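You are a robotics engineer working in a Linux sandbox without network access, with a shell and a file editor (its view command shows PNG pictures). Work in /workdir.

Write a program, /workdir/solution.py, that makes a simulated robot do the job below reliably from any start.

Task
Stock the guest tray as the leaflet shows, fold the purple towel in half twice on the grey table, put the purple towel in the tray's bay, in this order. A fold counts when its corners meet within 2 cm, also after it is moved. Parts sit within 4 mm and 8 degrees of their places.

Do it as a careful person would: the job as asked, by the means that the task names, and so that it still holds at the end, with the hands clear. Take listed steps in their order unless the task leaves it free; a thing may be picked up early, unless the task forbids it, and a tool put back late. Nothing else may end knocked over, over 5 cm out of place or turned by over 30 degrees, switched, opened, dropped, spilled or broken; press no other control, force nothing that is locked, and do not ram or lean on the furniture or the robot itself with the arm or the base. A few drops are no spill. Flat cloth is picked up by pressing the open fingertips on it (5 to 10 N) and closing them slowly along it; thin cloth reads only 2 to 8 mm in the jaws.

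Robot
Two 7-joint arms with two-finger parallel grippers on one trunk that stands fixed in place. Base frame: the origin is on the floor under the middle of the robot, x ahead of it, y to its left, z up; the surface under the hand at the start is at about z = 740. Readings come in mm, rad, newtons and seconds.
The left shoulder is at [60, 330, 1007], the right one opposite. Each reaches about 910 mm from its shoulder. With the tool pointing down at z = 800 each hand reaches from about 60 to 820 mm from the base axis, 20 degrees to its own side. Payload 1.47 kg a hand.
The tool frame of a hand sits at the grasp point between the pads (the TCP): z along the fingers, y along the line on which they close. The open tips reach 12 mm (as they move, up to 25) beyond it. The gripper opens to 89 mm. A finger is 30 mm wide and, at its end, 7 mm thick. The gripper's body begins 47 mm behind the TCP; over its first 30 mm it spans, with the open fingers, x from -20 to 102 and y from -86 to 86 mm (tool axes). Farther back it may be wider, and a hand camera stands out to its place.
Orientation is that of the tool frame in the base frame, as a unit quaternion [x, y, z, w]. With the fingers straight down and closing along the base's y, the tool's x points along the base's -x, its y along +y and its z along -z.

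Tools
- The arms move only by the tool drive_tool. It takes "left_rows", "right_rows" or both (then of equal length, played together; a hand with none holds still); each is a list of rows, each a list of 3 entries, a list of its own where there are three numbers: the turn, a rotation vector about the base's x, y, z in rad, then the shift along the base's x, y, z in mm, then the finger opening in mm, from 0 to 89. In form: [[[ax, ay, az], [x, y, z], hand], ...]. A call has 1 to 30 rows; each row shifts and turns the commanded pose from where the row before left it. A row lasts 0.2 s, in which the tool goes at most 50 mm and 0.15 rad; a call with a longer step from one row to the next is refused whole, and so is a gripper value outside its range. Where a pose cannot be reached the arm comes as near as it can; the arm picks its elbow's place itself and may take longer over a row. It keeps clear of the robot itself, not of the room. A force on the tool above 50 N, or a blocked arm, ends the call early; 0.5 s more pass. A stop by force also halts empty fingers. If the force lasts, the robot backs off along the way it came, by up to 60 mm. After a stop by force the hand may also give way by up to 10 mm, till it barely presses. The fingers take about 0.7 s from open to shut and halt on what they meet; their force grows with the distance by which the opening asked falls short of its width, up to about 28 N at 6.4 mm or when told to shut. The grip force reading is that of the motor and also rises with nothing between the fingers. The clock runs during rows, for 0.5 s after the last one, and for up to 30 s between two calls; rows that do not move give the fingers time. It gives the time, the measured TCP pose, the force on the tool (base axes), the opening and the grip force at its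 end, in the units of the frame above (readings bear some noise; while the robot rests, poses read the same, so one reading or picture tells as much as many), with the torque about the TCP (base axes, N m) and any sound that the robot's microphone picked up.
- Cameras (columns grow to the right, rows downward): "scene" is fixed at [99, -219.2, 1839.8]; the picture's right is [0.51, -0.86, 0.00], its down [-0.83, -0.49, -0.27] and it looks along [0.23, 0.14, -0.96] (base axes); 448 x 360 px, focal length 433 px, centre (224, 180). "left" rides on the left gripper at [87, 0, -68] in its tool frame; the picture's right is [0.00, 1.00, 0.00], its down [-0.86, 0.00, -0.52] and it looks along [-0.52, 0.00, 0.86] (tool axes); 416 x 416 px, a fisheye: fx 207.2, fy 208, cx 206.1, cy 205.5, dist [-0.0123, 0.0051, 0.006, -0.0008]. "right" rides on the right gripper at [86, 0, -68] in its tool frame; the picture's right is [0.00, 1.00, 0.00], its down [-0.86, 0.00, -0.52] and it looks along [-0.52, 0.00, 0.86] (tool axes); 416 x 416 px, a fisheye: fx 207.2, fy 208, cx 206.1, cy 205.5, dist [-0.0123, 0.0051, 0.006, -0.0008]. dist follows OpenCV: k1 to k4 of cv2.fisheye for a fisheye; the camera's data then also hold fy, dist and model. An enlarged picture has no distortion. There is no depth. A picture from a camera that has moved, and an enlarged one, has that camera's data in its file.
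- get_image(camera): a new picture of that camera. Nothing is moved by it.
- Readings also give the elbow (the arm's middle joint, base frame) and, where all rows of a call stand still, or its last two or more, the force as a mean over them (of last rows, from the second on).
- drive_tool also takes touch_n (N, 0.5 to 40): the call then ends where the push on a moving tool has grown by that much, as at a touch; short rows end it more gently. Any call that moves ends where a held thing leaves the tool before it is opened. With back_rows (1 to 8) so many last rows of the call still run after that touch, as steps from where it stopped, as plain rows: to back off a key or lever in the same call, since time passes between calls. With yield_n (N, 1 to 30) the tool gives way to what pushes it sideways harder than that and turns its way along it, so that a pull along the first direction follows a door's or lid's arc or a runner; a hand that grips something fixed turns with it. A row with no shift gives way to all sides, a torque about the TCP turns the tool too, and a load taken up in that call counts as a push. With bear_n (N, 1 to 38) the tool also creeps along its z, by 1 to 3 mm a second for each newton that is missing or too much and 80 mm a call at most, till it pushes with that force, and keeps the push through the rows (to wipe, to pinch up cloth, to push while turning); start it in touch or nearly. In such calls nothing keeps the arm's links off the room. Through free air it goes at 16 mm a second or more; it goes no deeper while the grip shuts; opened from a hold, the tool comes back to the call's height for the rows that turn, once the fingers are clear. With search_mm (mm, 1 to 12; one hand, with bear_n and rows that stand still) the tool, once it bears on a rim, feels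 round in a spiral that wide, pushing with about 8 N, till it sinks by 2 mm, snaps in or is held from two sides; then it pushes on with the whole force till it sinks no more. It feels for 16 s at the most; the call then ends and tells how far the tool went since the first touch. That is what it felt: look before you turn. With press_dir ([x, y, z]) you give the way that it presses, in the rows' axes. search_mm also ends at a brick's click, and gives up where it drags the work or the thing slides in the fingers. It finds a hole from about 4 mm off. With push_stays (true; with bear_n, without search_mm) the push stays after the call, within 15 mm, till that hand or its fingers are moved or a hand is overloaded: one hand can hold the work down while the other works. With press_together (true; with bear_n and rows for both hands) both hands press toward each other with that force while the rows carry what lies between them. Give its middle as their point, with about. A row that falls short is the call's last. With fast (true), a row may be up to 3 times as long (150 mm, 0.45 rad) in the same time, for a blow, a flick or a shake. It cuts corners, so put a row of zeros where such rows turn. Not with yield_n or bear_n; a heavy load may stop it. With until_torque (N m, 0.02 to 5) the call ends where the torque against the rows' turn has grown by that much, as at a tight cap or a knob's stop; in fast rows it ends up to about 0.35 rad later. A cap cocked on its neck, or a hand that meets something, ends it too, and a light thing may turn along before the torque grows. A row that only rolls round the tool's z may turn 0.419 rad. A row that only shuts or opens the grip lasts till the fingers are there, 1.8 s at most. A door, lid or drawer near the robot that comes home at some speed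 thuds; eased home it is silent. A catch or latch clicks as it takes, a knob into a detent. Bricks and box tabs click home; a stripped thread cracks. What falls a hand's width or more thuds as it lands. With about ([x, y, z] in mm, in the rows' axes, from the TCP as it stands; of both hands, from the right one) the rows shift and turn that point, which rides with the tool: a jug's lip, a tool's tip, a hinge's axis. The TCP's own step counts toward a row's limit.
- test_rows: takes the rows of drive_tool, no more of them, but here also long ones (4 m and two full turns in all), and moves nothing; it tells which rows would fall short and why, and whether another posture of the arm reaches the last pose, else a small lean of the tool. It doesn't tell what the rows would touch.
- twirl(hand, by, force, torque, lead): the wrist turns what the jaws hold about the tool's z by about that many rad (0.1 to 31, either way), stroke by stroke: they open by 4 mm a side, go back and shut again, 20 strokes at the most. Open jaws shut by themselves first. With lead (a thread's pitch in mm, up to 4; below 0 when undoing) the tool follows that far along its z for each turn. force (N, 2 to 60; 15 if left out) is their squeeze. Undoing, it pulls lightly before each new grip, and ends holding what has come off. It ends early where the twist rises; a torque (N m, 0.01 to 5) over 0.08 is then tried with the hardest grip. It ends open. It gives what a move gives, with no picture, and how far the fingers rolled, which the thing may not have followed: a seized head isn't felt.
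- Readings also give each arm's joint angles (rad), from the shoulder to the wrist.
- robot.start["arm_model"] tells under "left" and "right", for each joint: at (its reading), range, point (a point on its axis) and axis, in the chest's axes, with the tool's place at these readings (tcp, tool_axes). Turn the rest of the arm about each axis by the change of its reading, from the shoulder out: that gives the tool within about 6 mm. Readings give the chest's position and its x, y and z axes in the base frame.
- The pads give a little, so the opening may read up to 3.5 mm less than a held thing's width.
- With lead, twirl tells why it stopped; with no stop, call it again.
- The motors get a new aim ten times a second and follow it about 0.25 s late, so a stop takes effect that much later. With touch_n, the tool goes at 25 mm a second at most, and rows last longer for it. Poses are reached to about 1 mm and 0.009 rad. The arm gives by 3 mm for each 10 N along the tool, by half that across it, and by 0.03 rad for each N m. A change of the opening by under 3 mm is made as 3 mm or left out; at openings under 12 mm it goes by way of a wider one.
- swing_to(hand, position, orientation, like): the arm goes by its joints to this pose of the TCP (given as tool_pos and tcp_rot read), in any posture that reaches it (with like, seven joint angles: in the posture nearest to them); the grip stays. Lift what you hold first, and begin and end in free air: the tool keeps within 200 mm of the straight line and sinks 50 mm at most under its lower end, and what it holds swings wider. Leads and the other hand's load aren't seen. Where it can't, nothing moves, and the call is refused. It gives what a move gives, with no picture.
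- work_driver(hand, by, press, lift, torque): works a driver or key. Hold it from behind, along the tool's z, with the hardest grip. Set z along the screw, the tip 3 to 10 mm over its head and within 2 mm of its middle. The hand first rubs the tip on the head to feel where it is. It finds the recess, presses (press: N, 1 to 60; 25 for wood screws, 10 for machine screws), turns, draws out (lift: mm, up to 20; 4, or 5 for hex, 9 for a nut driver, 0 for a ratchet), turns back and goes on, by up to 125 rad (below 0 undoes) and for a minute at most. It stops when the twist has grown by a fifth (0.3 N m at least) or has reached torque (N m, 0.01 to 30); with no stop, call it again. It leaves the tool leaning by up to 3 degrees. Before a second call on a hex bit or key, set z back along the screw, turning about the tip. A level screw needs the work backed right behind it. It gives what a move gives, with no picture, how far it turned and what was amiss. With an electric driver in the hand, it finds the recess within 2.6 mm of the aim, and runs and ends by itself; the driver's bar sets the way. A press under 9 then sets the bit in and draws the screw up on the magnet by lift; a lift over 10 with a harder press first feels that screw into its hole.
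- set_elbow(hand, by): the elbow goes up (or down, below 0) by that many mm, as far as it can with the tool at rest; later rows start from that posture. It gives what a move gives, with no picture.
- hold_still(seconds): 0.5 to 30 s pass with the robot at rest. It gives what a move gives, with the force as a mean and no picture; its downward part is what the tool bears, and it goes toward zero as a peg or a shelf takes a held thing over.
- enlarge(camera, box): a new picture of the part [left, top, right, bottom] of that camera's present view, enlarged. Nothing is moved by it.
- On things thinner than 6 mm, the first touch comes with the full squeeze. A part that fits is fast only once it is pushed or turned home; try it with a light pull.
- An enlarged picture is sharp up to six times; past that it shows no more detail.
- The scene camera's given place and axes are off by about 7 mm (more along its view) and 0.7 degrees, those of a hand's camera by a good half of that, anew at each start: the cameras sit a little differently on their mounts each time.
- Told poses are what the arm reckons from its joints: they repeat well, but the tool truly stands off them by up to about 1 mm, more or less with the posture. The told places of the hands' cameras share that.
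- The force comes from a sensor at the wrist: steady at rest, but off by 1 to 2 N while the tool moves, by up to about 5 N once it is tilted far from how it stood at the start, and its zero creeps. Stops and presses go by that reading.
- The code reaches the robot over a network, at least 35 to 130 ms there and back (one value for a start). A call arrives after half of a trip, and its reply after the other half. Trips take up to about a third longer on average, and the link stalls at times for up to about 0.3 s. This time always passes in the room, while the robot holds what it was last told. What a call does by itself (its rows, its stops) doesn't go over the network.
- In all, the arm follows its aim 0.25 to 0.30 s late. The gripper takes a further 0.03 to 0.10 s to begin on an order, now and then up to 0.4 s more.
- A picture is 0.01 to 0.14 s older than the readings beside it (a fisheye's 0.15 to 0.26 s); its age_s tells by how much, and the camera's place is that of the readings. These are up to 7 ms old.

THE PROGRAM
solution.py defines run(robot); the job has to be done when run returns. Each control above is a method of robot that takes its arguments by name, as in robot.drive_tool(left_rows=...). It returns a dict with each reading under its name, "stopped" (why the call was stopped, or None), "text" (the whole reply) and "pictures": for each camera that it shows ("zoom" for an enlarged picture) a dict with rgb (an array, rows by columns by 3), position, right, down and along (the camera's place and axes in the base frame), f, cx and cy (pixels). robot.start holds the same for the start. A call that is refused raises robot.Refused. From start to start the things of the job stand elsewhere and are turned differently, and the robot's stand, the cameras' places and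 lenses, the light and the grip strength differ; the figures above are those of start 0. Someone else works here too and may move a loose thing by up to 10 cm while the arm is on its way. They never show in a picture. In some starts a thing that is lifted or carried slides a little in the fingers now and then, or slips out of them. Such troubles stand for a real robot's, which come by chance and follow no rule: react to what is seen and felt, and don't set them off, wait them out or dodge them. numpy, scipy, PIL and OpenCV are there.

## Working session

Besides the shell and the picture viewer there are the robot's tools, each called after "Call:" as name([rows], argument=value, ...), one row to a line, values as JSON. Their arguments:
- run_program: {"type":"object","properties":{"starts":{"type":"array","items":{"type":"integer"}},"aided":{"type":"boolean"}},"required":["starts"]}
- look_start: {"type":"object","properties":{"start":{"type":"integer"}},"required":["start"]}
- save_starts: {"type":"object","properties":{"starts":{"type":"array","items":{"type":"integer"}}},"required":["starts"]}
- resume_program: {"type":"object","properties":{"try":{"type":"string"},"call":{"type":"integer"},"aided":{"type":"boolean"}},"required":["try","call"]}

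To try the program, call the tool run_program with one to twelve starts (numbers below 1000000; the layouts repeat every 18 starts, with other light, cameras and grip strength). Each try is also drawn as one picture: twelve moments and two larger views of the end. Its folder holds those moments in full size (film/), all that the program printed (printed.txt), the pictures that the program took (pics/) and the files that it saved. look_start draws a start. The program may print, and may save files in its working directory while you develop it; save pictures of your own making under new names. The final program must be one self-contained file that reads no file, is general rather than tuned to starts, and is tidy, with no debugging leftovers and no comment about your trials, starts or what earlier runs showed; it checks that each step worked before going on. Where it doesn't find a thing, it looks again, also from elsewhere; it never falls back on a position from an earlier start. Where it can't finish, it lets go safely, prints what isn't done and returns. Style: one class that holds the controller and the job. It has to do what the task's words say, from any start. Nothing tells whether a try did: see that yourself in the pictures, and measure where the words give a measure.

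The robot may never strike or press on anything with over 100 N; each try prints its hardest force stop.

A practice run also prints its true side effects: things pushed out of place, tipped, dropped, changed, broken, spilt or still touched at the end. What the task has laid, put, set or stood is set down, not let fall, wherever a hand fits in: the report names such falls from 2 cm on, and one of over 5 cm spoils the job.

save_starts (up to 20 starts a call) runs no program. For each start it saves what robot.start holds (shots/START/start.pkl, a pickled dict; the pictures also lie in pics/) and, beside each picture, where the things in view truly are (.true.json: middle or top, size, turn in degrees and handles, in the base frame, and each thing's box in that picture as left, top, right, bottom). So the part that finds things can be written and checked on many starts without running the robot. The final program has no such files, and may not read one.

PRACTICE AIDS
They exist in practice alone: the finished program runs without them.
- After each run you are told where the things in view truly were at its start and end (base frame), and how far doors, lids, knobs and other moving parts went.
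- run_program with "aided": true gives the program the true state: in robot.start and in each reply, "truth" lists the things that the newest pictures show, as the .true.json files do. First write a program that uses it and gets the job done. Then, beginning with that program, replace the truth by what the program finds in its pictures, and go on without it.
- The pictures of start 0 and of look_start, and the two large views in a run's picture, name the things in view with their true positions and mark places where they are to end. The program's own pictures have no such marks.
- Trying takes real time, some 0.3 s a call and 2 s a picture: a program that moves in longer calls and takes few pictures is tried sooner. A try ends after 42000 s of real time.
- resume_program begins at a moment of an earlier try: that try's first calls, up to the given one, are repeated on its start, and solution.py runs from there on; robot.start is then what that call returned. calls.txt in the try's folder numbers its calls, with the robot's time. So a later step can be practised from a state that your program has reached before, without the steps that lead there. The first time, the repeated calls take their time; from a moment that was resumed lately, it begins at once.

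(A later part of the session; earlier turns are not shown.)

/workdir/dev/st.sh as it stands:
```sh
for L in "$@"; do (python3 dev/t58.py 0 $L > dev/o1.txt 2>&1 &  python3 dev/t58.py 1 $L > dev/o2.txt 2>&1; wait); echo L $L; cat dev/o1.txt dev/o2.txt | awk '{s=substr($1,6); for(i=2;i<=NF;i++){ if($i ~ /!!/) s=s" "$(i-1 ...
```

```bash
cd /workdir && sed -n 1,350p src/f_job.py
```

```text
# --------------------------------------------------------------------------------------------- job

# Words by which the reasons for a stop are told apart.
TOUCH, SLIP, ANY = "as much as was asked", "left the tool", ""


class GuestTrayJob:
    """Controls the robot and does the job. A step that goes wrong raises RuntimeError."""

    def __init__(self, robot):
        self.robot = robot
        self.reading = dict(robot.start)
        self.openings = dict.fromkeys(HANDS, 89.0)
        self.cameras = {hand: SimpleNamespace(correction=np.eye(4), grey=None, lens=None) for hand in HANDS}
        self.things = {}
        self.seats = {}
        self.seated = set()
        self.brink = None
        self.load = None
        self.failed_takes = []
        self.detours = dict.fromkeys(PARTS, 0)
        self.slides = dict.fromkeys(THICKNESS, 0)
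        self.troubles = (RuntimeError, robot.Refused)

    def work(self):
        steps = [("look over the table", self.prepare), ("stock the tray", self.stock_tray),
                 ("fold the towel", self.fold_towel), ("put the towel in the bay", self.stow_towel)]
        try:
            while steps:
                steps[0][1]()
                steps.pop(0)
        except self.troubles as trouble:
            print(f"Not done: {', '.join(name for name, _ in steps)} ({trouble}).")
        for hand in HANDS:
            try:
                self.let_go(hand)
                self.park(hand)
            except self.troubles as trouble:
                print(f"The {hand} hand is not parked ({trouble}).")

    # ------------------------------------------------------------------------------------- moving

    def pose(self, hand):
        return frame(self.reading[hand + "_tool_pos"], Rotation.from_quat(self.reading[hand + "_tcp_rot"]).as_matrix())

    def width(self, hand):
        return self.reading[hand + "_gripper_width"]

    def is_at(self, hand, pose, slack=4):
        return close_to(self.pose(hand), pose, slack)

    def rows(self, paths, opening=None, step=45, swing=0.14):
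        """Rows that lead the tools together through their lists of poses."""
        rows, last = {hand: [] for hand in paths}, {hand: self.pose(hand) for hand in paths}
        for index, poses in enumerate(zip(*paths.values())):
            moves = [(turn_between(last[hand], pose), (pose - last[hand])[:3, 3]) for hand, pose in zip(paths, poses)]
            count = 1 + int((np.linalg.norm(moves, axis=2) / [swing, step]).max())
            for hand, pose, move in zip(paths, poses, moves):
                grip = self.openings[hand] if opening is None else opening[index] if np.ndim(opening) else opening
                rows[hand] += [[*(np.array(move) / count).tolist(), float(grip)]] * count
                last[hand] = pose
        return rows

    def drive(self, paths, opening=None, step=45, awaited=TOUCH, **options):
        """Play paths; tells whether an awaited stop, such as a touch, ended them."""
        rows = self.rows(paths, opening, step)
        for first in range(0, len(next(iter(rows.values()))), 30):
            chunks = {hand: each[first:first + 30] for hand, each in rows.items()}
            self.reading = self.robot.drive_tool(**{hand + "_rows": each for hand, each in chunks.items()}, **options)
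            self.openings.update({hand: each[-1][2] for hand, each in chunks.items()})
            if self.reading["stopped"]:
                if awaited in self.reading["stopped"]:
                    return True
                raise RuntimeError(self.reading["stopped"])
        return False

    def set_grip(self, hand, opening):
        self.drive({hand: [self.pose(hand)] * 2}, opening)

    def swing(self, hand, pose):
        """Go to a pose in free air by the joints, into the arm's handiest posture."""
        start = self.robot.start
        chest = frame(start["chest position"], np.transpose(start["chest axes"]))
        angles = solve_joints(start["arm_model"][hand], chest, pose, handy_joints(hand, pose))
        self.reading = self.robot.swing_to(hand=hand, position=pose[:3, 3].tolist(), like=angles.tolist(),
                                           orientation=Rotation.from_matrix(pose[:3, :3]).as_quat().tolist())
        if self.reading["stopped"]:
            raise RuntimeError(self.reading["stopped"])

    def cross(self, hand, pose):
        """Swing to a pose; if no way to it is found, to one above it, or in two goes."""
        higher, halfway = (shifted(each, UP * 40) for each in (pose, glide(hand, self.pose(hand), pose, 2)[0]))
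        for stops in ([pose], [higher], [halfway, higher]):
            with suppress(self.robot.Refused):
                for stop in stops:
                    self.swing(hand, stop)
                return
        raise RuntimeError(f"the {hand} arm finds no way across")

    def travel(self, hand, end, opening=None, slack=4):
        """Go to a pose, passing over everything unless it is close by.

        The left arm crosses by its joints, which keeps its elbow off the wall; the right one only if it must.
        """
        load = self.load if self.load and self.load.hand == hand else None
        landing = [shifted(end, UP * 6), end, end]
        if self.is_at(hand, end, max(25, slack)):
            self.drive({hand: landing}, opening)
        elif hand == "right":
            self.drive({hand: route(hand, self.pose(hand), end, load)[:-1] + landing}, opening)
        if not self.is_at(hand, end, slack):
            self.drive({hand: [raised(self.pose(hand), load, 50)]}, opening)
            self.cross(hand, raised(end, load, 50))
            self.drive({hand: landing})
        if not self.is_at(hand, end, slack):
            raise RuntimeError(f"the {hand} arm falls short")

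    def station(self, x, y, angle, z):
        """A pose above the table, with room left between the arm and the wall."""
        limit = self.things["walls"].pose[1, 3] - 130 if "walls" in self.things else 300
        return pointing_down((x, min(y, limit), z), np.radians(angle))

    def park(self, hand):
        pose = self.station(*PARKING[hand], 1040)
        if not self.is_at(hand, pose, 30):
            self.travel(hand, pose, 89)

    def use(self, hand):
        """Get the other hand out of this one's way."""
        self.park(HANDS[hand == "left"])

    def let_go(self, hand):
        """Set down what a hand still holds, open it and lift it clear."""
        if self.openings[hand] < self.width(hand) - 2:
            pose = self.pose(hand)
            self.drive({hand: [shifted(pose, UP * min(0, TABLE + 27 - pose[2, 3]))]}, step=3, awaited=ANY, touch_n=3)
            self.set_grip(hand, min(89, self.width(hand) + 12))
        if self.load and self.load.hand == hand:
            name, below, self.load = self.load.name, self.pose(hand) @ self.load.hold, None
            if name in PARTS:
                self.things[name].pose = levelled(name, below, self.others(name))
        self.drive({hand: [raised(self.pose(hand))]}, step=25)

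    def can_do(self, plan, poses, margin=0):
        """Whether the arm reaches some poses in turn and keeps off the leaflet, the walls and the other hand."""
        path, last = [], self.pose(plan.hand)
        for pose in poses:
            path, last = path + route(plan.hand, last, pose, plan), pose
        points = np.concatenate([np.r_[outward(pose, gripper_points(50)), forearm_points(pose)] for pose in path])
        rows = self.rows({plan.hand: path}, step=999, swing=9)[plan.hand]
        other = self.pose(HANDS[plan.hand == "left"])
        return (gaps(points, [self.things["leaflet"], self.things["walls"]]).min() > -margin
                and np.linalg.norm((points - other[:3, 3])[:, :2], axis=1).min() > 70 - margin
                and "every row is in reach" in self.robot.test_rows(**{plan.hand + "_rows": rows})["text"])

    # ------------------------------------------------------------------------------------ looking

    def look(self, hand, thing=None, margin=15):
        """A wide view from a hand, or one enlarged round a thing."""
        camera, tool = self.cameras[hand], self.pose(hand)
        if thing is None:
            reply = self.robot.get_image(camera=hand)
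        else:
            pixels = project(SimpleNamespace(**{**vars(camera.lens), "tool": tool}),
                             outward(thing.pose, box_corners(thing.shape.half + [margin, margin, 0])))
            half = np.clip(np.ptp(pixels, axis=0).max() / 2, 36, 150)
            middle = np.clip((pixels.min(0) + pixels.max(0)) / 2, half, len(camera.lens.room) - half)
            reply = self.robot.enlarge(camera=hand, box=[int(edge) for edge in (*(middle - half), *(middle + half))])
        view = make_view(next(iter(reply["pictures"].values())), camera, tool, self.width(hand))
        camera.lens = camera.lens or view
        if self.load and self.load.name == "bundle":
            view.room *= cv2.dilate(colour_map(view, "towel"), np.ones((9, 9))) < 0.5
        return view

    def others(self, name):
        return [thing for thing in self.things.values() if thing.name != name]

    def note(self, thing):
        """Take note of where a thing is; what sits in the tray goes with it, or is struck off if it has left."""
        if thing.name == "tray" and self.seated:
            move = thing.pose @ inverse(self.things["tray"].pose)
            for name in self.seated:
                self.things[name].pose = move @ self.things[name].pose
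        if thing.name in self.seated and not self.sits(thing):
            self.seated.remove(thing.name)
        self.things[thing.name] = thing

    def survey(self):
        """Wide views of the whole table, by hand."""
        views = {hand: [] for hand in HANDS}
        for stations in zip(*SURVEY.values()):
            for hand, station in zip(HANDS, stations):
                self.travel(hand, self.station(*station, 935), 89, 10)
            for hand in HANDS:
                views[hand].append(self.look(hand))
        return views

    def look_around(self, hand, place, close=()):
        """Wide views of a place from three sides, and enlarged ones of some things."""
        offset = place[:2] - SHOULDERS[hand][:2]
        x, y = SHOULDERS[hand][:2] + unit(offset) * np.clip(np.linalg.norm(offset), 300, 600)
        views = []
        for swivel in np.array([80, 0, -80]) * (1 if posture(hand, self.pose(hand))[1] > 0 else -1):
            pose = self.station(min(x, 500), y, np.degrees(heading(offset)) + swivel, 950)
            self.travel(hand, raised(pose, self.load), None if self.load else 89, 50)
            views += [self.look(hand, thing) for thing in (None, *close)]
        return views

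    def search(self, name, hand):
        """Find a thing again: round where it was, and if that leaves doubt all over the table."""
        pose, others = self.things[name].pose, self.others(name)
        hints = [pose, self.seat(name)] if name in self.seats else [pose]
        if not self.load and abs(pose[1, 3] - 20) > 130:
            hand = "left" if pose[1, 3] > 0 else "right"
        self.use(hand)
        views = self.look_around(hand, pose[:3, 3])
        thing = find(name, views, (pose[:2, 3], 170), others, hints)
        if thing.rating < PLAIN and not self.load:
            thing = best_of([thing, find(name, sum(self.survey().values(), []), TABLE_ZONE, others, hints)])
        elif name in PARTS and not beside(self.things["tray"], thing.pose[:3, 3], 0):
            self.measure_tray(hand, "tray", views, SURE)
        if thing.rating < SURE:
            raise RuntimeError(f"the {name} is not to be seen")
        self.note(thing)

    def prepare(self):
        """Bring the arms into a handy posture, true the cameras and find everything."""
        self.cross("right", pointing_down((400, -380, 1000), 0))
        self.cross("left", pointing_down((400, 290, 1000), -np.pi / 2))
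        self.note(find_walls([self.look("left")]))
        views = self.survey()
        for hand in HANDS:
            calibrate_on_fingers(views[hand])
        everywhere = views["left"] + views["right"]
        self.note(find_walls(views["left"]))
        for name in ("tray", *ROUND, "soap", "dish", "rack", "board"):
            hand, zone = ("right", TRAY_ZONE) if name == "tray" else ("left", PARTS_ZONE)
            thing = find(name, views[hand], zone, self.others(name))
            if thing.rating < SURE:
                thing = best_of([thing, find(name, everywhere, TABLE_ZONE, self.others(name))])
            self.note(thing)
            if thing.rating < SURE:
                self.search(name, hand)
            if name == "tray":
                self.note(find_leaflet(everywhere, self.things["tray"]))
        for hand, names in (("right", ["tray"]), ("left", [*ROUND, "soap", "rack"])):
            fit([self.things[name] for name in names], views[hand], list(self.things.values()), (2, 1.5, 1),
                LEVEL_DOUBT if hand == "right" else FREE_DOUBT, camera=self.cameras[hand])
        self.brink = find_brink(everywhere)
        self.seats = find_seats(self.things["tray"], views["right"])
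        self.note(find_towel(everywhere, 6) or make_thing("towel", frame([*TABLE_ZONE[0], TABLE])))
        for name in PARTS:
            thing = refit_resting(name, self.things[name].pose, views["left"], self.others(name))
            if thing.rating > SURE:
                self.note(thing)

    # ----------------------------------------------------------------------------------- stocking

    def stock_tray(self):
        for lenience in (1.1, 1.2, LENIENCE):
            for name in PARTS:
                self.stock(name)
            self.inspect(lenience)
            if self.seated == set(PARTS):
                return
        raise RuntimeError(f"out of place: {', '.join(set(PARTS) - self.seated)}")

    def stock(self, name):
        """Bring a part into its seat, by way of a free spot where the right hand can't do it at once."""
        last, hand, moving, lost = "it does not sit right", "right", name, False
        for attempt in range(11):
            plan = None
            try:
                if lost:
                    self.let_go(hand)
                    self.search(moving, hand)
                if name in self.seated or self.sits(self.things[name], min(1 + attempt / 15, LENIENCE)):
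                    return self.seated.add(name)
                moving, lost = name, False
                plan = self.plan(name, True) or self.plan_room(name)
                hand, moving = plan.hand, plan.name
                if self.pick(plan):
                    if not (plan.direct and self.put(True)):
                        self.put(False)
                        self.detours[moving] += 1
                    self.check(hand, moving)
            except self.troubles as trouble:
                if lost and "not to be seen" in str(last):
                    raise
                last, lost = trouble, True
                self.failed_takes += [plan.take] if plan else []
        if lost or name not in self.seated:
            raise RuntimeError(f"the {name} is not in its place: {last}")

    def inspect(self, lenience=LENIENCE):
        """Look at the stocked tray from three sides, strike off what has left its seat and give the views."""
        self.use("right")
        views = self.look_around("right", self.things["tray"].pose[:3, 3], [self.things["soap"]])
        tray = refit("tray", self.things["tray"].pose, views, self.others("tray"))
        if tray.rating > SURE:
            self.note(tray)
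        else:
            self.search("tray", "right")
        for name in ("soap", *ROUND):
            thing = refit_expected(name, self.seat(name), views, self.others(name), [np.eye(4)])
            if thing.rating < SURE or not self.sits(thing, lenience):
                self.search(name, "right")
        return views

    def seat(self, name):
        return self.things["tray"].pose @ self.seats[name]

    def sits(self, thing, lenience=1.0):
        return (misfit(thing.name, thing.pose, self.seat(thing.name)) <= lenience * PLAY[thing.name]).all()

    def plan(self, name, to_seat, shunned=()):
        """The best way to take a part and to set it down in its seat or at a free spot, or None."""
        others, shunned = self.others(name), [*shunned, (self.things[name].pose, 50)]
        takes = [take for hand in HANDS for take in takings(hand, self.things[name], others, self.failed_takes)[:10]]
        plans = [plan for take in takes if to_seat and take.hand == "right"
                 for plan in placings(take, self.seat(name), others, True)[:2]]
        spots, seat = free_spots(self.things[name], others, shunned), self.seat(name)[:3, 3]
        # A detour does not spare the arm the way to the seat, and each further one is less likely to help.
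        detour = min(strain("right", pointing_down(seat, bearing("right", seat))), 10) + 6 * self.detours[name]
        for spot in spots or [None]:
            if spot is not None:
                plans += [plan for take in takes for plan in placings(take, spot, others, False)[:1]]
            for plan in sorted(plans, key=lambda plan: plan.cost + detour * (not plan.direct))[:20]:
                self.use(plan.hand)
                if self.can_do(plan, [plan.take, plan.put]):
                    plan.spots = spots
                    return plan
            plans = []
        return None

    def plan_room(self, name):
        """A plan to move away a loose part that keeps the hands from another."""
        thing = self.things[name]
        apart = {other: np.linalg.norm((self.things[other].pose - thing.pose)[:2, 3])
                 for other in set(PARTS) - self.seated - {name}}
        for other in sorted(apart, key=apart.get):
            plan = apart[other] < 140 and self.plan(other, False, [(thing.pose, 150)])
            if plan:
                return plan
        raise RuntimeError("no way to take it")

    def pick(self, plan):
        """Take a part after a close look; tells whether it still lay as the plan supposed."""
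```

```bash
cd /workdir && sed -n 350,700p src/f_job.py
```

```text
        """Take a part after a close look; tells whether it still lay as the plan supposed."""
        hand, name = plan.hand, plan.name
        self.travel(hand, shifted(backed(plan.take, 20), UP * 40), plan.width + plan.slack)
        before = self.things[name]
        thing = refit_fallen(name, before.pose, [self.look(hand, before)], self.others(name))
        if thing.rating < SURE:
            raise RuntimeError(f"the {name} is gone")
        self.note(thing)
        take = nearest_turn(name, thing.pose, before.pose) @ inverse(plan.hold)
        if (misfit(name, thing.pose, before.pose) > (6, 6, 0.14)).any():
            return False
        self.drive({hand: [shifted(backed(take, 20), UP * 20)]})
        if self.drive({hand: [backed(take, 20), take]}, step=4, touch_n=5) and not self.is_at(hand, take):
            raise RuntimeError(f"the fingers met something at the {name}")
        self.set_grip(hand, plan.width - 10)
        if not self.feels(plan):
            raise RuntimeError(f"the {name} is not between the fingers")
        self.load, self.seated = plan, self.seated - {name}
        self.drive({hand: [shifted(self.pose(hand), UP * 25)]}, step=12)
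        return True

    def feels(self, plan):
        """Whether the shut jaws read the width of the part that they should hold."""
        return abs(self.width(plan.hand) - plan.width + 1) <= 4

    def measure_load(self, with_tray):
        """See how the held part sits in the fingers and, from the same place, where the tray is."""
        load, tool = self.load, self.pose(self.load.hand)
        expected = make_thing(load.name, tool @ load.hold)
        views = [self.look(load.hand, expected, 25)]
        thing = refit_held(load.name, expected.pose, views, self.others(load.name), tool)
        if thing.rating < SURE and not self.feels(load):
            raise RuntimeError(f"the {load.name} has left the hand")
        self.note(thing if thing.rating > SURE else expected)
        load.hold = inverse(tool) @ self.things[load.name].pose
        if with_tray:
            self.measure_tray(load.hand, "deck", views)

    def measure_tray(self, hand, outline, views, plain=0.5):
        """See from here where the tray is; if that is in doubt, look from elsewhere too."""
        here, views = self.pose(hand), views + [self.look(hand)]
        seen = refit(outline, self.things["tray"].pose, views, self.others("tray"))
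        # A mere glimpse can confirm the tray's place, but not correct it.
        glimpse = seen.rating * seen.seen < 140
        if seen.rating < plain or glimpse and not close_to(seen.pose, self.things["tray"].pose, 4):
            self.search("tray", hand)
            self.travel(hand, here)
            seen = refit(outline, self.things["tray"].pose, views, self.others("tray"))
        if seen.rating > plain and not glimpse:
            self.note(SimpleNamespace(**{**vars(self.things["tray"]), "pose": seen.pose, "rating": seen.rating}))

    def put(self, direct):
        """Lower the held part into its seat, or else at a free spot; tells whether it went down."""
        load, name, hand = self.load, self.load.name, self.load.hand
        entry = 18 if direct and name in ("rack", *ROUND) else 6
        for _ in range(6):
            load.take, others = self.pose(hand), self.others(name)
            places = [self.seat(name)] if direct else load.spots
            plan = next((plan for place in places for plan in placings(load, place, others, direct)[:6]
                         if self.can_do(plan, [plan.put], 12)), None)
            if not plan:
                break
            self.travel(hand, shifted(plan.put, UP * (entry + 14)))
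            self.measure_load(direct)
            goal = nearest_turn(name, self.seat(name) if direct else plan.goal, self.things[name].pose)
            sideways, _, angle = misfit(name, self.things[name].pose, goal)
            if sideways < 5 and angle < 0.12 and self.lower(goal, entry, direct):
                return True
        if not direct:
            raise RuntimeError(f"no room to set the {name} down")
        return False

    def lower(self, goal, entry, direct):
        """Lower the held part to a goal until it touches, and let go if it is down."""
        load, hand = self.load, self.load.hand
        put = goal @ inverse(load.hold)
        tips = outward(put, gripper_points(round(load.width)))[:, 2].min()
        drop = max(0, TABLE + TIP_FLOOR.get(load.name, 0) * direct - tips)
        limit = put[2, 3] + drop + (3 if direct and load.name == "dish" else 7)
        snug = direct and load.name in ("dish", *ROUND)
        for nudge in NUDGES if snug else NUDGES[:1]:
            aim = shifted(put, turn(UP * heading(put[:3, 1])) @ nudge)
            above, below = shifted(aim, UP * (entry + 5)), shifted(aim, UP * (drop or -2 - 4 * (not direct)))
            for _ in range(2):
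                if not self.is_at(hand, above, 0.8):
                    self.drive({hand: [above, above]}, step=10)
            self.drive({hand: [below]}, step=1.5, touch_n=3.5)
            if snug and self.pose(hand)[2, 3] > limit:
                self.drive({hand: [shifted(below, -UP * 2)]}, step=1, touch_n=7)
            if self.pose(hand)[2, 3] <= limit:
                break
            self.drive({hand: [above]}, step=10)
        else:
            return False
        self.set_grip(hand, load.width + load.slack / 2)
        self.load, self.things[load.name].pose = None, goal
        self.seated |= {load.name} if direct else set()
        self.drive({hand: [backed(self.pose(hand), 20), shifted(backed(self.pose(hand), 20), UP * 40)]}, step=15)
        return True

    def check(self, hand, name):
        """Look at a part that was set down, and at the tray if it is to sit there."""
        self.set_grip(hand, 89)
        if overturned(self.things[name]):
            return self.search(name, hand)
        views = [self.look(hand, self.things[name], 25)]
        if name in self.seated:
            self.measure_tray(hand, "deck", views)
        pose = self.things[name].pose
        tilts = [pose @ frame(UP * 4, turn(lean)) @ inverse(pose)
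                 for lean in ([0, 0, 0], [0.2, 0, 0], [-0.2, 0, 0], [0, 0.15, 0], [0, -0.15, 0])]
        thing = refit_expected(name, pose, views, self.others(name), tilts)
        if thing.rating < SURE:
            raise RuntimeError(f"the {name} is not where it was set down")
        self.note(thing)

    # -------------------------------------------------------------------------------------- towel

    def look_at_towel(self):
        """Find the towel from both sides, and tell how many times it is folded."""
        for _ in range(3):
            pose = self.things["towel"].pose
            x, y = np.clip(pose[:2, 3], (340, -250), (500, 200))
            for hand, side in sorted(zip(HANDS, (1, -1)), key=lambda pair: pair[1] * (self.pose(pair[0])[1, 3] - y)):
                self.travel(hand, self.station(x, y + 105 * side, 90 * side, 935), 89, 30)
            views = [self.look(hand) for hand in HANDS]
            towel = find_towel(views, 5) or find_towel(sum(self.survey().values(), []), 5)
            if not towel:
                raise RuntimeError("the towel is not to be seen")
            shares = towel.size / (2 * SHAPES["towel"].half[:2])
            folds = int((shares < 0.75).sum())
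            towel = find_towel(views, 5 + 4 * folds) or towel
            for near, view in enumerate(views):
                side = find_towel([view], 5 + 4 * folds)
                if side and np.linalg.norm(side.corners[near] - towel.corners[near]) < 18:
                    towel.corners[near] = side.corners[near]
            if folds:
                # Its white stripe may lie along the crease, so the middle is reckoned from the near edge.
                towel.pose[:2, 3] = (towel.corners[:2].mean(0) + towel.pose[:3, 0] * SHAPES["towel"].half[0] / 2)[:2]
            self.note(towel)
            if np.linalg.norm((towel.pose - pose)[:2, 3]) < 40:
                break
        return folds

    def fold_towel(self):
        last = "it does not lie right"
        for _ in range(12):
            try:
                folds = self.look_at_towel()
                if folds == 2:
                    if np.abs(self.things["towel"].size - FOLDED_SIZE).max() > 15:
                        print("Not done well: the towel is folded twice, but its corners do not meet.")
                    return
                (self.fold_left if folds else self.fold_near)()
            except self.troubles as trouble:
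                last = trouble
                for hand in HANDS:
                    self.let_go(hand)
        raise RuntimeError(f"the towel is not folded: {last}")

    def slide_towel(self, spot, layers):
        """Press lightly on the towel and slide it to a spot with more room, if there is one; tells whether it did."""
        towel, others, opening = self.things["towel"], self.others("towel"), 50 if layers == 1 else 0
        if spot is None or self.slides[layers] >= 3:
            return False
        self.slides[layers] += 1
        way = inward(towel.pose, spot[:3, 3])[:2]
        lead = way / max(15, np.abs(way).max()) * (towel.size / 2 - 60)
        point = outward(towel.pose, [*lead, min(THICKNESS[layers], 22) + fingertip(opening)])
        move = spot @ inverse(towel.pose)
        options = [(hand, pointing_down(point, yaw)) for hand in HANDS for yaw in np.arange(4) * np.pi / 2]
        hand, start = min(options, key=lambda option: 3 * (layers > 1 and option[0] == "left") + sum(
            strain(option[0], pose) + crowding(pose, opening, others) for pose in (option[1], move @ option[1])))
        self.use(hand)
        self.travel(hand, start, opening)
        self.drive({hand: [start] * 5 + [move @ start] * 2}, step=8, bear_n=4)
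        self.drive({hand: [shifted(self.pose(hand), UP * 40)]}, step=20)
        towel.pose = spot
        return True

    def make_room(self, tool, opening, layers):
        """Slide the folded towel if the right hand lacks room at a pose on it; tells whether it did."""
        spot = room_spot(self.things["towel"], tool, opening, self.others("towel"), self.brink)
        return self.slide_towel(spot, layers)

    def fingertip_place(self, hand, direction):
        """Where the fingertip is that is foremost along a direction."""
        pose, width = self.pose(hand), self.width(hand)
        return outward(pose, [0, np.sign(pose[:3, 1] @ direction) * width / 2, fingertip(width)])

    def pinch(self, grips, direction, opening, lean, layers):
        """Press on the towel with one finger, and sweep a ridge up against it with the other, along a direction.

        grips gives for each hand the first finger's place and its camera's side.
        """
        openings = [opening] * 7 + closing(opening)
        paths = {hand: [pinching(at_height(place, THICKNESS[layers]), direction, side, lean, max(each, 8))
                        for each in openings] for hand, (place, side) in grips.items()}
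        self.approach({hand: path[0] for hand, path in paths.items()}, opening, layers)
        self.drive(paths, openings, bear_n=7)
        self.check_hold(grips, layers)

    def scoop(self, hand, place, direction, side):
        """Press on the folded towel with one finger, and sweep its corners up with the other along the table."""
        start = pinching(at_height(place, THICKNESS[4]), direction, side, 0.12, SCOOP_OPENING)
        self.approach({hand: start}, SCOOP_OPENING, 4)
        self.drive({hand: [start] * 10}, bear_n=9, push_stays=True)
        tip = self.fingertip_place(hand, direction)
        openings = [SCOOP_OPENING] * 4 + closing(SCOOP_OPENING)
        leans = np.arcsin(np.clip(tip[2] - TABLE - 2, 8, 20) / np.maximum(openings, 60))
        self.drive({hand: [pinching(tip, direction, side, lean, max(each, 8)) for lean, each in zip(leans, openings)]},
                   openings, bear_n=9)
        self.check_hold([hand], 4)

    def approach(self, poses, opening, layers):
        """Bring the open fingers down to the towel, and see that it still lies where it did."""
        for hand, pose in poses.items():
            self.travel(hand, shifted(pose, UP * 50), opening)
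        self.drive({hand: [pose] * 2 for hand, pose in poses.items()}, step=20)
        views = [self.look(hand) for hand in poses]
        if towel_misfit(self.things["towel"], views, THICKNESS[layers] + 5) > {1: 160, 2: 100, 4: 300}[layers]:
            raise RuntimeError("the towel has moved")

    def check_hold(self, hands, layers):
        if min(self.width(hand) for hand in hands) < HELD[layers]:
            raise RuntimeError("the towel is not between the fingers")

    def release(self, sides, direction, lean, opening, floor, comb=28):
        """Open the jaws back from their foremost fingers, above a floor, and comb the held edge over with those."""
        paths = {}
        openings = np.arange(opening, max(self.width(hand) for hand in sides) + 3, -5.5)[::-1]
        for hand, side in sides.items():
            tip = self.fingertip_place(hand, direction)
            paths[hand] = [pinching([*tip[:2], max(tip[2], TABLE + floor + (each + 7) * np.sin(lean))],
                                    direction, side, lean, each) for each in openings]
        if self.drive(paths, openings, awaited=SLIP):
            self.drive({hand: path[-1:] * 3 for hand, path in paths.items()}, opening, step=15)
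        self.drive({hand: [shifted(path[-1], UP * up - direction * comb) for up in (2, 90)]
                    for hand, path in paths.items()}, step=20)

    def turn_over(self, ends, direction, leans, rise):
        """Lead the pinched edge in an arc to where each hand's end and camera's side are given."""
        paths = {}
        for hand, (end, side) in ends.items():
            start = backed(self.pose(hand), -fingertip(0))[:3, 3]
            paths[hand] = [pinching(start + (end - start) * (1 - np.cos(angle)) / 2 + UP * rise * np.sin(angle),
                                    direction, side, np.interp(angle, (0, np.pi), leans))
                           for angle in np.linspace(0, np.pi, 11)[1:]]
        # The last stretch is a call of its own, so that the elbows can make way for it.
        for stretch in (slice(8), slice(8, None)):
            self.drive({hand: path[stretch] for hand, path in paths.items()}, step=30)

    def fold_near(self):
        """Lay the far edge on the near one with both hands, unless room has to be made for that first."""
        towel = self.things["towel"]
        if self.slide_towel(towel_spot(towel, self.others("towel"), self.brink), 1):
            return
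        axes, ahead, grips, ends = towel.pose[:3, :3], towel.pose[:3, 0], {}, {}
        for hand, side, near, far in zip(HANDS, (-1, 1), towel.corners, towel.corners[::-1]):
            grips[hand] = (far + axes @ NEAR_FOLD[hand][0], side)
            ends[hand] = (at_height(near + axes @ NEAR_FOLD[hand][1], 17), side)
        self.pinch(grips, -ahead, 45, 0, 1)
        self.turn_over(ends, -ahead, (0, -0.1), 95)
        self.check_hold(HANDS, 1)
        self.release({"left": 1, "right": -1}, ahead, 0.1, 47, 7)
        towel.pose = shifted(towel.pose, -ahead * towel.size[0] / 4)

    def fold_left(self):
        """Lay the right edge on the left one, unless room has to be made for that first."""
        towel, hand = self.things["towel"], "right"
        near_left, near_right = towel.corners[:2]
        left = unit(near_left - near_right)
        axes = np.c_[np.cross(left, UP), left, UP]
        place, end = near_right + axes @ LEFT_FOLD[0], near_left + axes @ LEFT_FOLD[1]
        if self.make_room(pinching(at_height(place, 6), left, -1, 0.1, 60), 60, 2):
            return
        self.use(hand)
        self.pinch({hand: (place, -1)}, left, 60, 0.1, 2)
        self.turn_over({hand: (at_height(end, 30), -1)}, left, (0.1, -0.3), 70)
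        self.check_hold([hand], 2)
        self.release({hand: 1}, -left, 0.3, 68, 14)
        towel.pose = shifted(towel.pose, left * 62)

    def stow_towel(self):
        last = "it does not lie in the bay"
        for _ in range(3):
            try:
                self.carry_towel()
            except self.troubles as trouble:
                last = trouble
                self.let_go("right")
            towel = find_towel(self.inspect(), 22)
            off = np.abs(inward(self.things["tray"].pose, towel.pose[:3, 3]) - BAY)[:2] if towel else np.inf
            if np.all(off < (45, 55)):
                self.note(towel)
                return self.stock_tray() if self.seated != set(PARTS) else None
            if np.all(off < 110):
                break
            self.fold_towel()
        raise RuntimeError(f"the towel is not stowed: {last}")

    def carry_towel(self):
        """Scoop up the folded towel by its four corners, and trail it into the bay."""
        hand, others = "right", [thing for thing in self.others("towel") if thing.name != "tray"]
        while True:
            towel = self.things["towel"]
            place, direction = towel.corners[0] + towel.pose[:3, :3] @ SCOOP, towel.pose[:3, :3] @ DIAGONAL
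            tool = pinching(at_height(place, 12), direction, -1, 0.12, SCOOP_OPENING)
            if not self.make_room(tool, SCOOP_OPENING, 4):
                break
            self.look_at_towel()

        def cost(side, way):
            path, _ = laying(self.things["tray"].pose, side, way)
            poses = [pinching(at_height(place, 30), direction, side, CARRYING_LEAN), *path]
            # Its spine should not hang over the bottles.
            return sum(strain(hand, pose) / 3 + crowding(pose, 55, others) for pose in poses) + 0.5 * way

        side, way = min(product((-1, 1), repeat=2), key=lambda option: cost(*option))
        self.use(hand)
        self.scoop(hand, place, direction, side)
        self.load = SimpleNamespace(name="bundle", hand=hand, hold=frame(UP * 100))
        self.drive({hand: [shifted(self.pose(hand), direction * out + UP * up) for out, up in LIFTING]}, step=20)
        self.travel(hand, raised(laying(self.things["tray"].pose, side, way)[0][0], self.load))
        self.check_hold([hand], 4)
        self.measure_tray(hand, "tray", [], 0.42)
        path, direction = laying(self.things["tray"].pose, side, way)
        self.travel(hand, raised(path[0], self.load))
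        self.drive({hand: path + path[-1:]}, step=15)
        self.load = None
        self.release({hand: side}, direction, 0.15, 55, 13, 0)


def run(robot):
    GuestTrayJob(robot).work()
```

```bash
cd /workdir && cat dev/st2.sh; echo ----; cat dev/t80.sh; echo ----; cat dev/rp.py; echo ---; ls dev | tr '\n' ' '; echo; cat dev/ev.py
```

```text
for L in "$@"; do (python3 dev/t81.py 0 $L > dev/o1.txt 2>&1 &  python3 dev/t81.py 1 $L > dev/o2.txt 2>&1; wait); echo -n "$L: "; cat dev/o1.txt dev/o2.txt | awk '{s=""; for(i=2;i<=NF;i++){ if($i ~ /!!/) s=s" "$(i-1)" "$i; if(($i=="wall"||$i=="leaf"||$i=="towel"||$i=="brink") && ($(i+1)>20||$(i+1)<-20)) s=s" "substr($i,1,1)$(i+1)}; if(s!=""||NF<12) printf "%s%s | ", substr($1,6), s}'; echo; done----
# survey vision over every logged start
R=$(python3 - <<'E'
import pickle,glob
S={n for n,_ in pickle.load(open('/workdir/dev/greys.pkl','rb'))}; out={}
import os
for p in sorted(glob.glob('/workdir/runs/*/views.pkl')):
    r=p.split('/')[-2]; n=int(r.split('start')[1])
    if n in S and os.path.getsize(p)>7e6 and 'prepare' in open(p[:-9]+'out.txt').read(300): out[n]=r
print(*out.values())
E
)
bash dev/st.sh "0 $R" | tail -1
----
import pickle,glob,sys,os,time
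sys.path.insert(0,'/workdir')
from mont import mont
for f in sorted(glob.glob('/workdir/src/[a-e]_*.py')): exec(compile(open(f).read(),f,'exec'))
np.set_printoptions(precision=2,suppress=True,linewidth=170)
NAMES={'dish':'white soap dish','rack':'bamboo soap rack','soap':'orange guest soap','mug':'blue tooth mug','green':'green guest bottle','pink':'pink guest bottle','yellow':'yellow guest bottle','tray':'bamboo guest tray','board':'toiletries board'}
def recs(run,n=999):
    f=open('/workdir/runs/%s/views.pkl'%run,'rb'); D=[]
    try:
        while len(D)<n: D.append(pickle.load(f))
    except EOFError: pass
    return D
def first(run):
    D=recs(run,13); C={h:SimpleNamespace(correction=np.eye(4),grey=None) for h in HANDS}; V={h:[] for h in HANDS}
    for i,d in enumerate(D):
        v=make_view(d['picture'],C[d['hand']],d['tool'],d['width'])
        if i: V[d['hand']].append(v)
    for h in HANDS: calibrate_on_fingers(V[h])
    return V,D[-1]['truth']
def view_of(d):
    return make_view(d['picture'],SimpleNamespace(correction=d['correction'],grey=d['grey']),d['tool'],d['width'])
def draw(v,things=(),s=1,others=(),col=(255,0,0)):
    im=np.clip(cv2.cvtColor(v.lab,cv2.COLOR_Lab2RGB)*340,0,255).astype('u1'); im[v.room<0.5]//=2; im=cv2.resize(im,None,fx=s,fy=s,interpolation=cv2.INTER_CUBIC)
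    for t in things:
        P,_=outline(t.shape,inward(t.pose,eye_pose(v)[:3,3])); P=outward(t.pose,P); P=P[in_sight(v,P,t,others)]
        for u in project(v,P)*s:
            if 0<=u[0]<im.shape[1]-1 and 0<=u[1]<im.shape[0]-1: im[int(u[1]),int(u[0])]=col
    return im[...,::-1].copy()
def crop(v,point,things=(),half=30,s=5):
    u=np.clip(project(v,np.array(point,float)),half,len(v.room)-half).astype(int); im=draw(v,things,s)
    return im[(u[1]-half)*s:(u[1]+half)*s,(u[0]-half)*s:(u[0]+half)*s]
def show(ims,cols,s=1,labels=None): mont(ims,'/workdir/v/a.png',cols,s,labels)
---
arm.py cal0.npy calR.pkl cfg.py cl.py crop.py debug.py ds.py e1.py e10.py e11.py e12.py e13.py e2.py e3.py e4.py e5.py e6.py e7.py e8.py e9.py ed.py ev.py fin.py fk.py foldX.npy folds.pkl fr.py ft.py g58.pkl greys.pkl lay.py lib0.py m2.py m3.py m4.py m5.py m6.py meas.py mf.py o1.txt o2.txt rp.py st.sh st2.sh t1.py t10.py t11.py t12.py t13.py t14.py t15.py t16.py t17.py t18.py t19.py t2.py t20.py t21.py t22.py t23.py t24.py t25.py t26.py t27.py t28.py t29.py t3.py t30.py t31.py t32.py t33.py t34.py t35.py t36.py t37.py t38.py t39.py t4.py t40.py t41.py t42.py t43.py t44.py t45.py t46.py t47.py t48.py t49.py t5.py t50.py t51.py t52.py t53.py t54.py t55.py t56.py t57.py t58.py t59.py t6.py t60.py t61.py t62.py t63.py t64.py t65.py t66.py t67.py t68.py t69.py t7.py t70.py t71.py t72.py t73.py t74.py t75.py t76.py t77.py t78.py t79.py t8.py t80.sh t81.py t9.py tray0.pkl world0.pkl world1.pkl world10.pkl world11.pkl world12.pkl world13.pkl world14.pkl world15.pkl world16.pkl world17.pkl world2.pkl world3.pkl world4.pkl world5.pkl world6.pkl world7.pkl world8.pkl world9.pkl x58.py xa.py xb.py xc.py xd.py xe.py xf.py 
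# rows: start | tray x y yaw | dish x y z yaw | rack | soap | mug x y z | green | pink | yellow | towel mid x y | 4 corners x y
import sys,numpy as np
from itertools import permutations
R=((87.5,101.9),(123.1,61.8),(51.9,61.8))
for l in sys.stdin:
    if not l.strip(): continue
    g=[np.array(x.split(),float) for x in l.split('|')]; t=g[1]; a=np.radians(t[2]); M=np.array([[np.cos(a),-np.sin(a)],[np.sin(a),np.cos(a)]])
    loc=lambda p:(p[:2]-t[:2])@M
    flat=['%.1f/%d/%d'%(np.linalg.norm(loc(p)-(87.5,-85.7)),p[2],(p[3]-t[2]+90)%180-90) for p in g[2:5]]
    mug='%.1f'%np.linalg.norm(loc(g[5])-(87.5,-5.4))
    b=['%d:%.1f'%min(((i,np.linalg.norm(loc(p)-r)) for i,r in enumerate(R)),key=lambda x:x[1]) for p in g[6:9]]
    c=g[10].reshape(4,2); sp=np.linalg.norm(c[:,None]-c[None],axis=2).max()
    print(int(g[0][0]),*flat,'mug',mug,*b,'z',[int(p[2]) for p in g[5:9]],'towel',(loc(g[9])-(-54.5,0)).round(),'spread %.1f'%sp)
```

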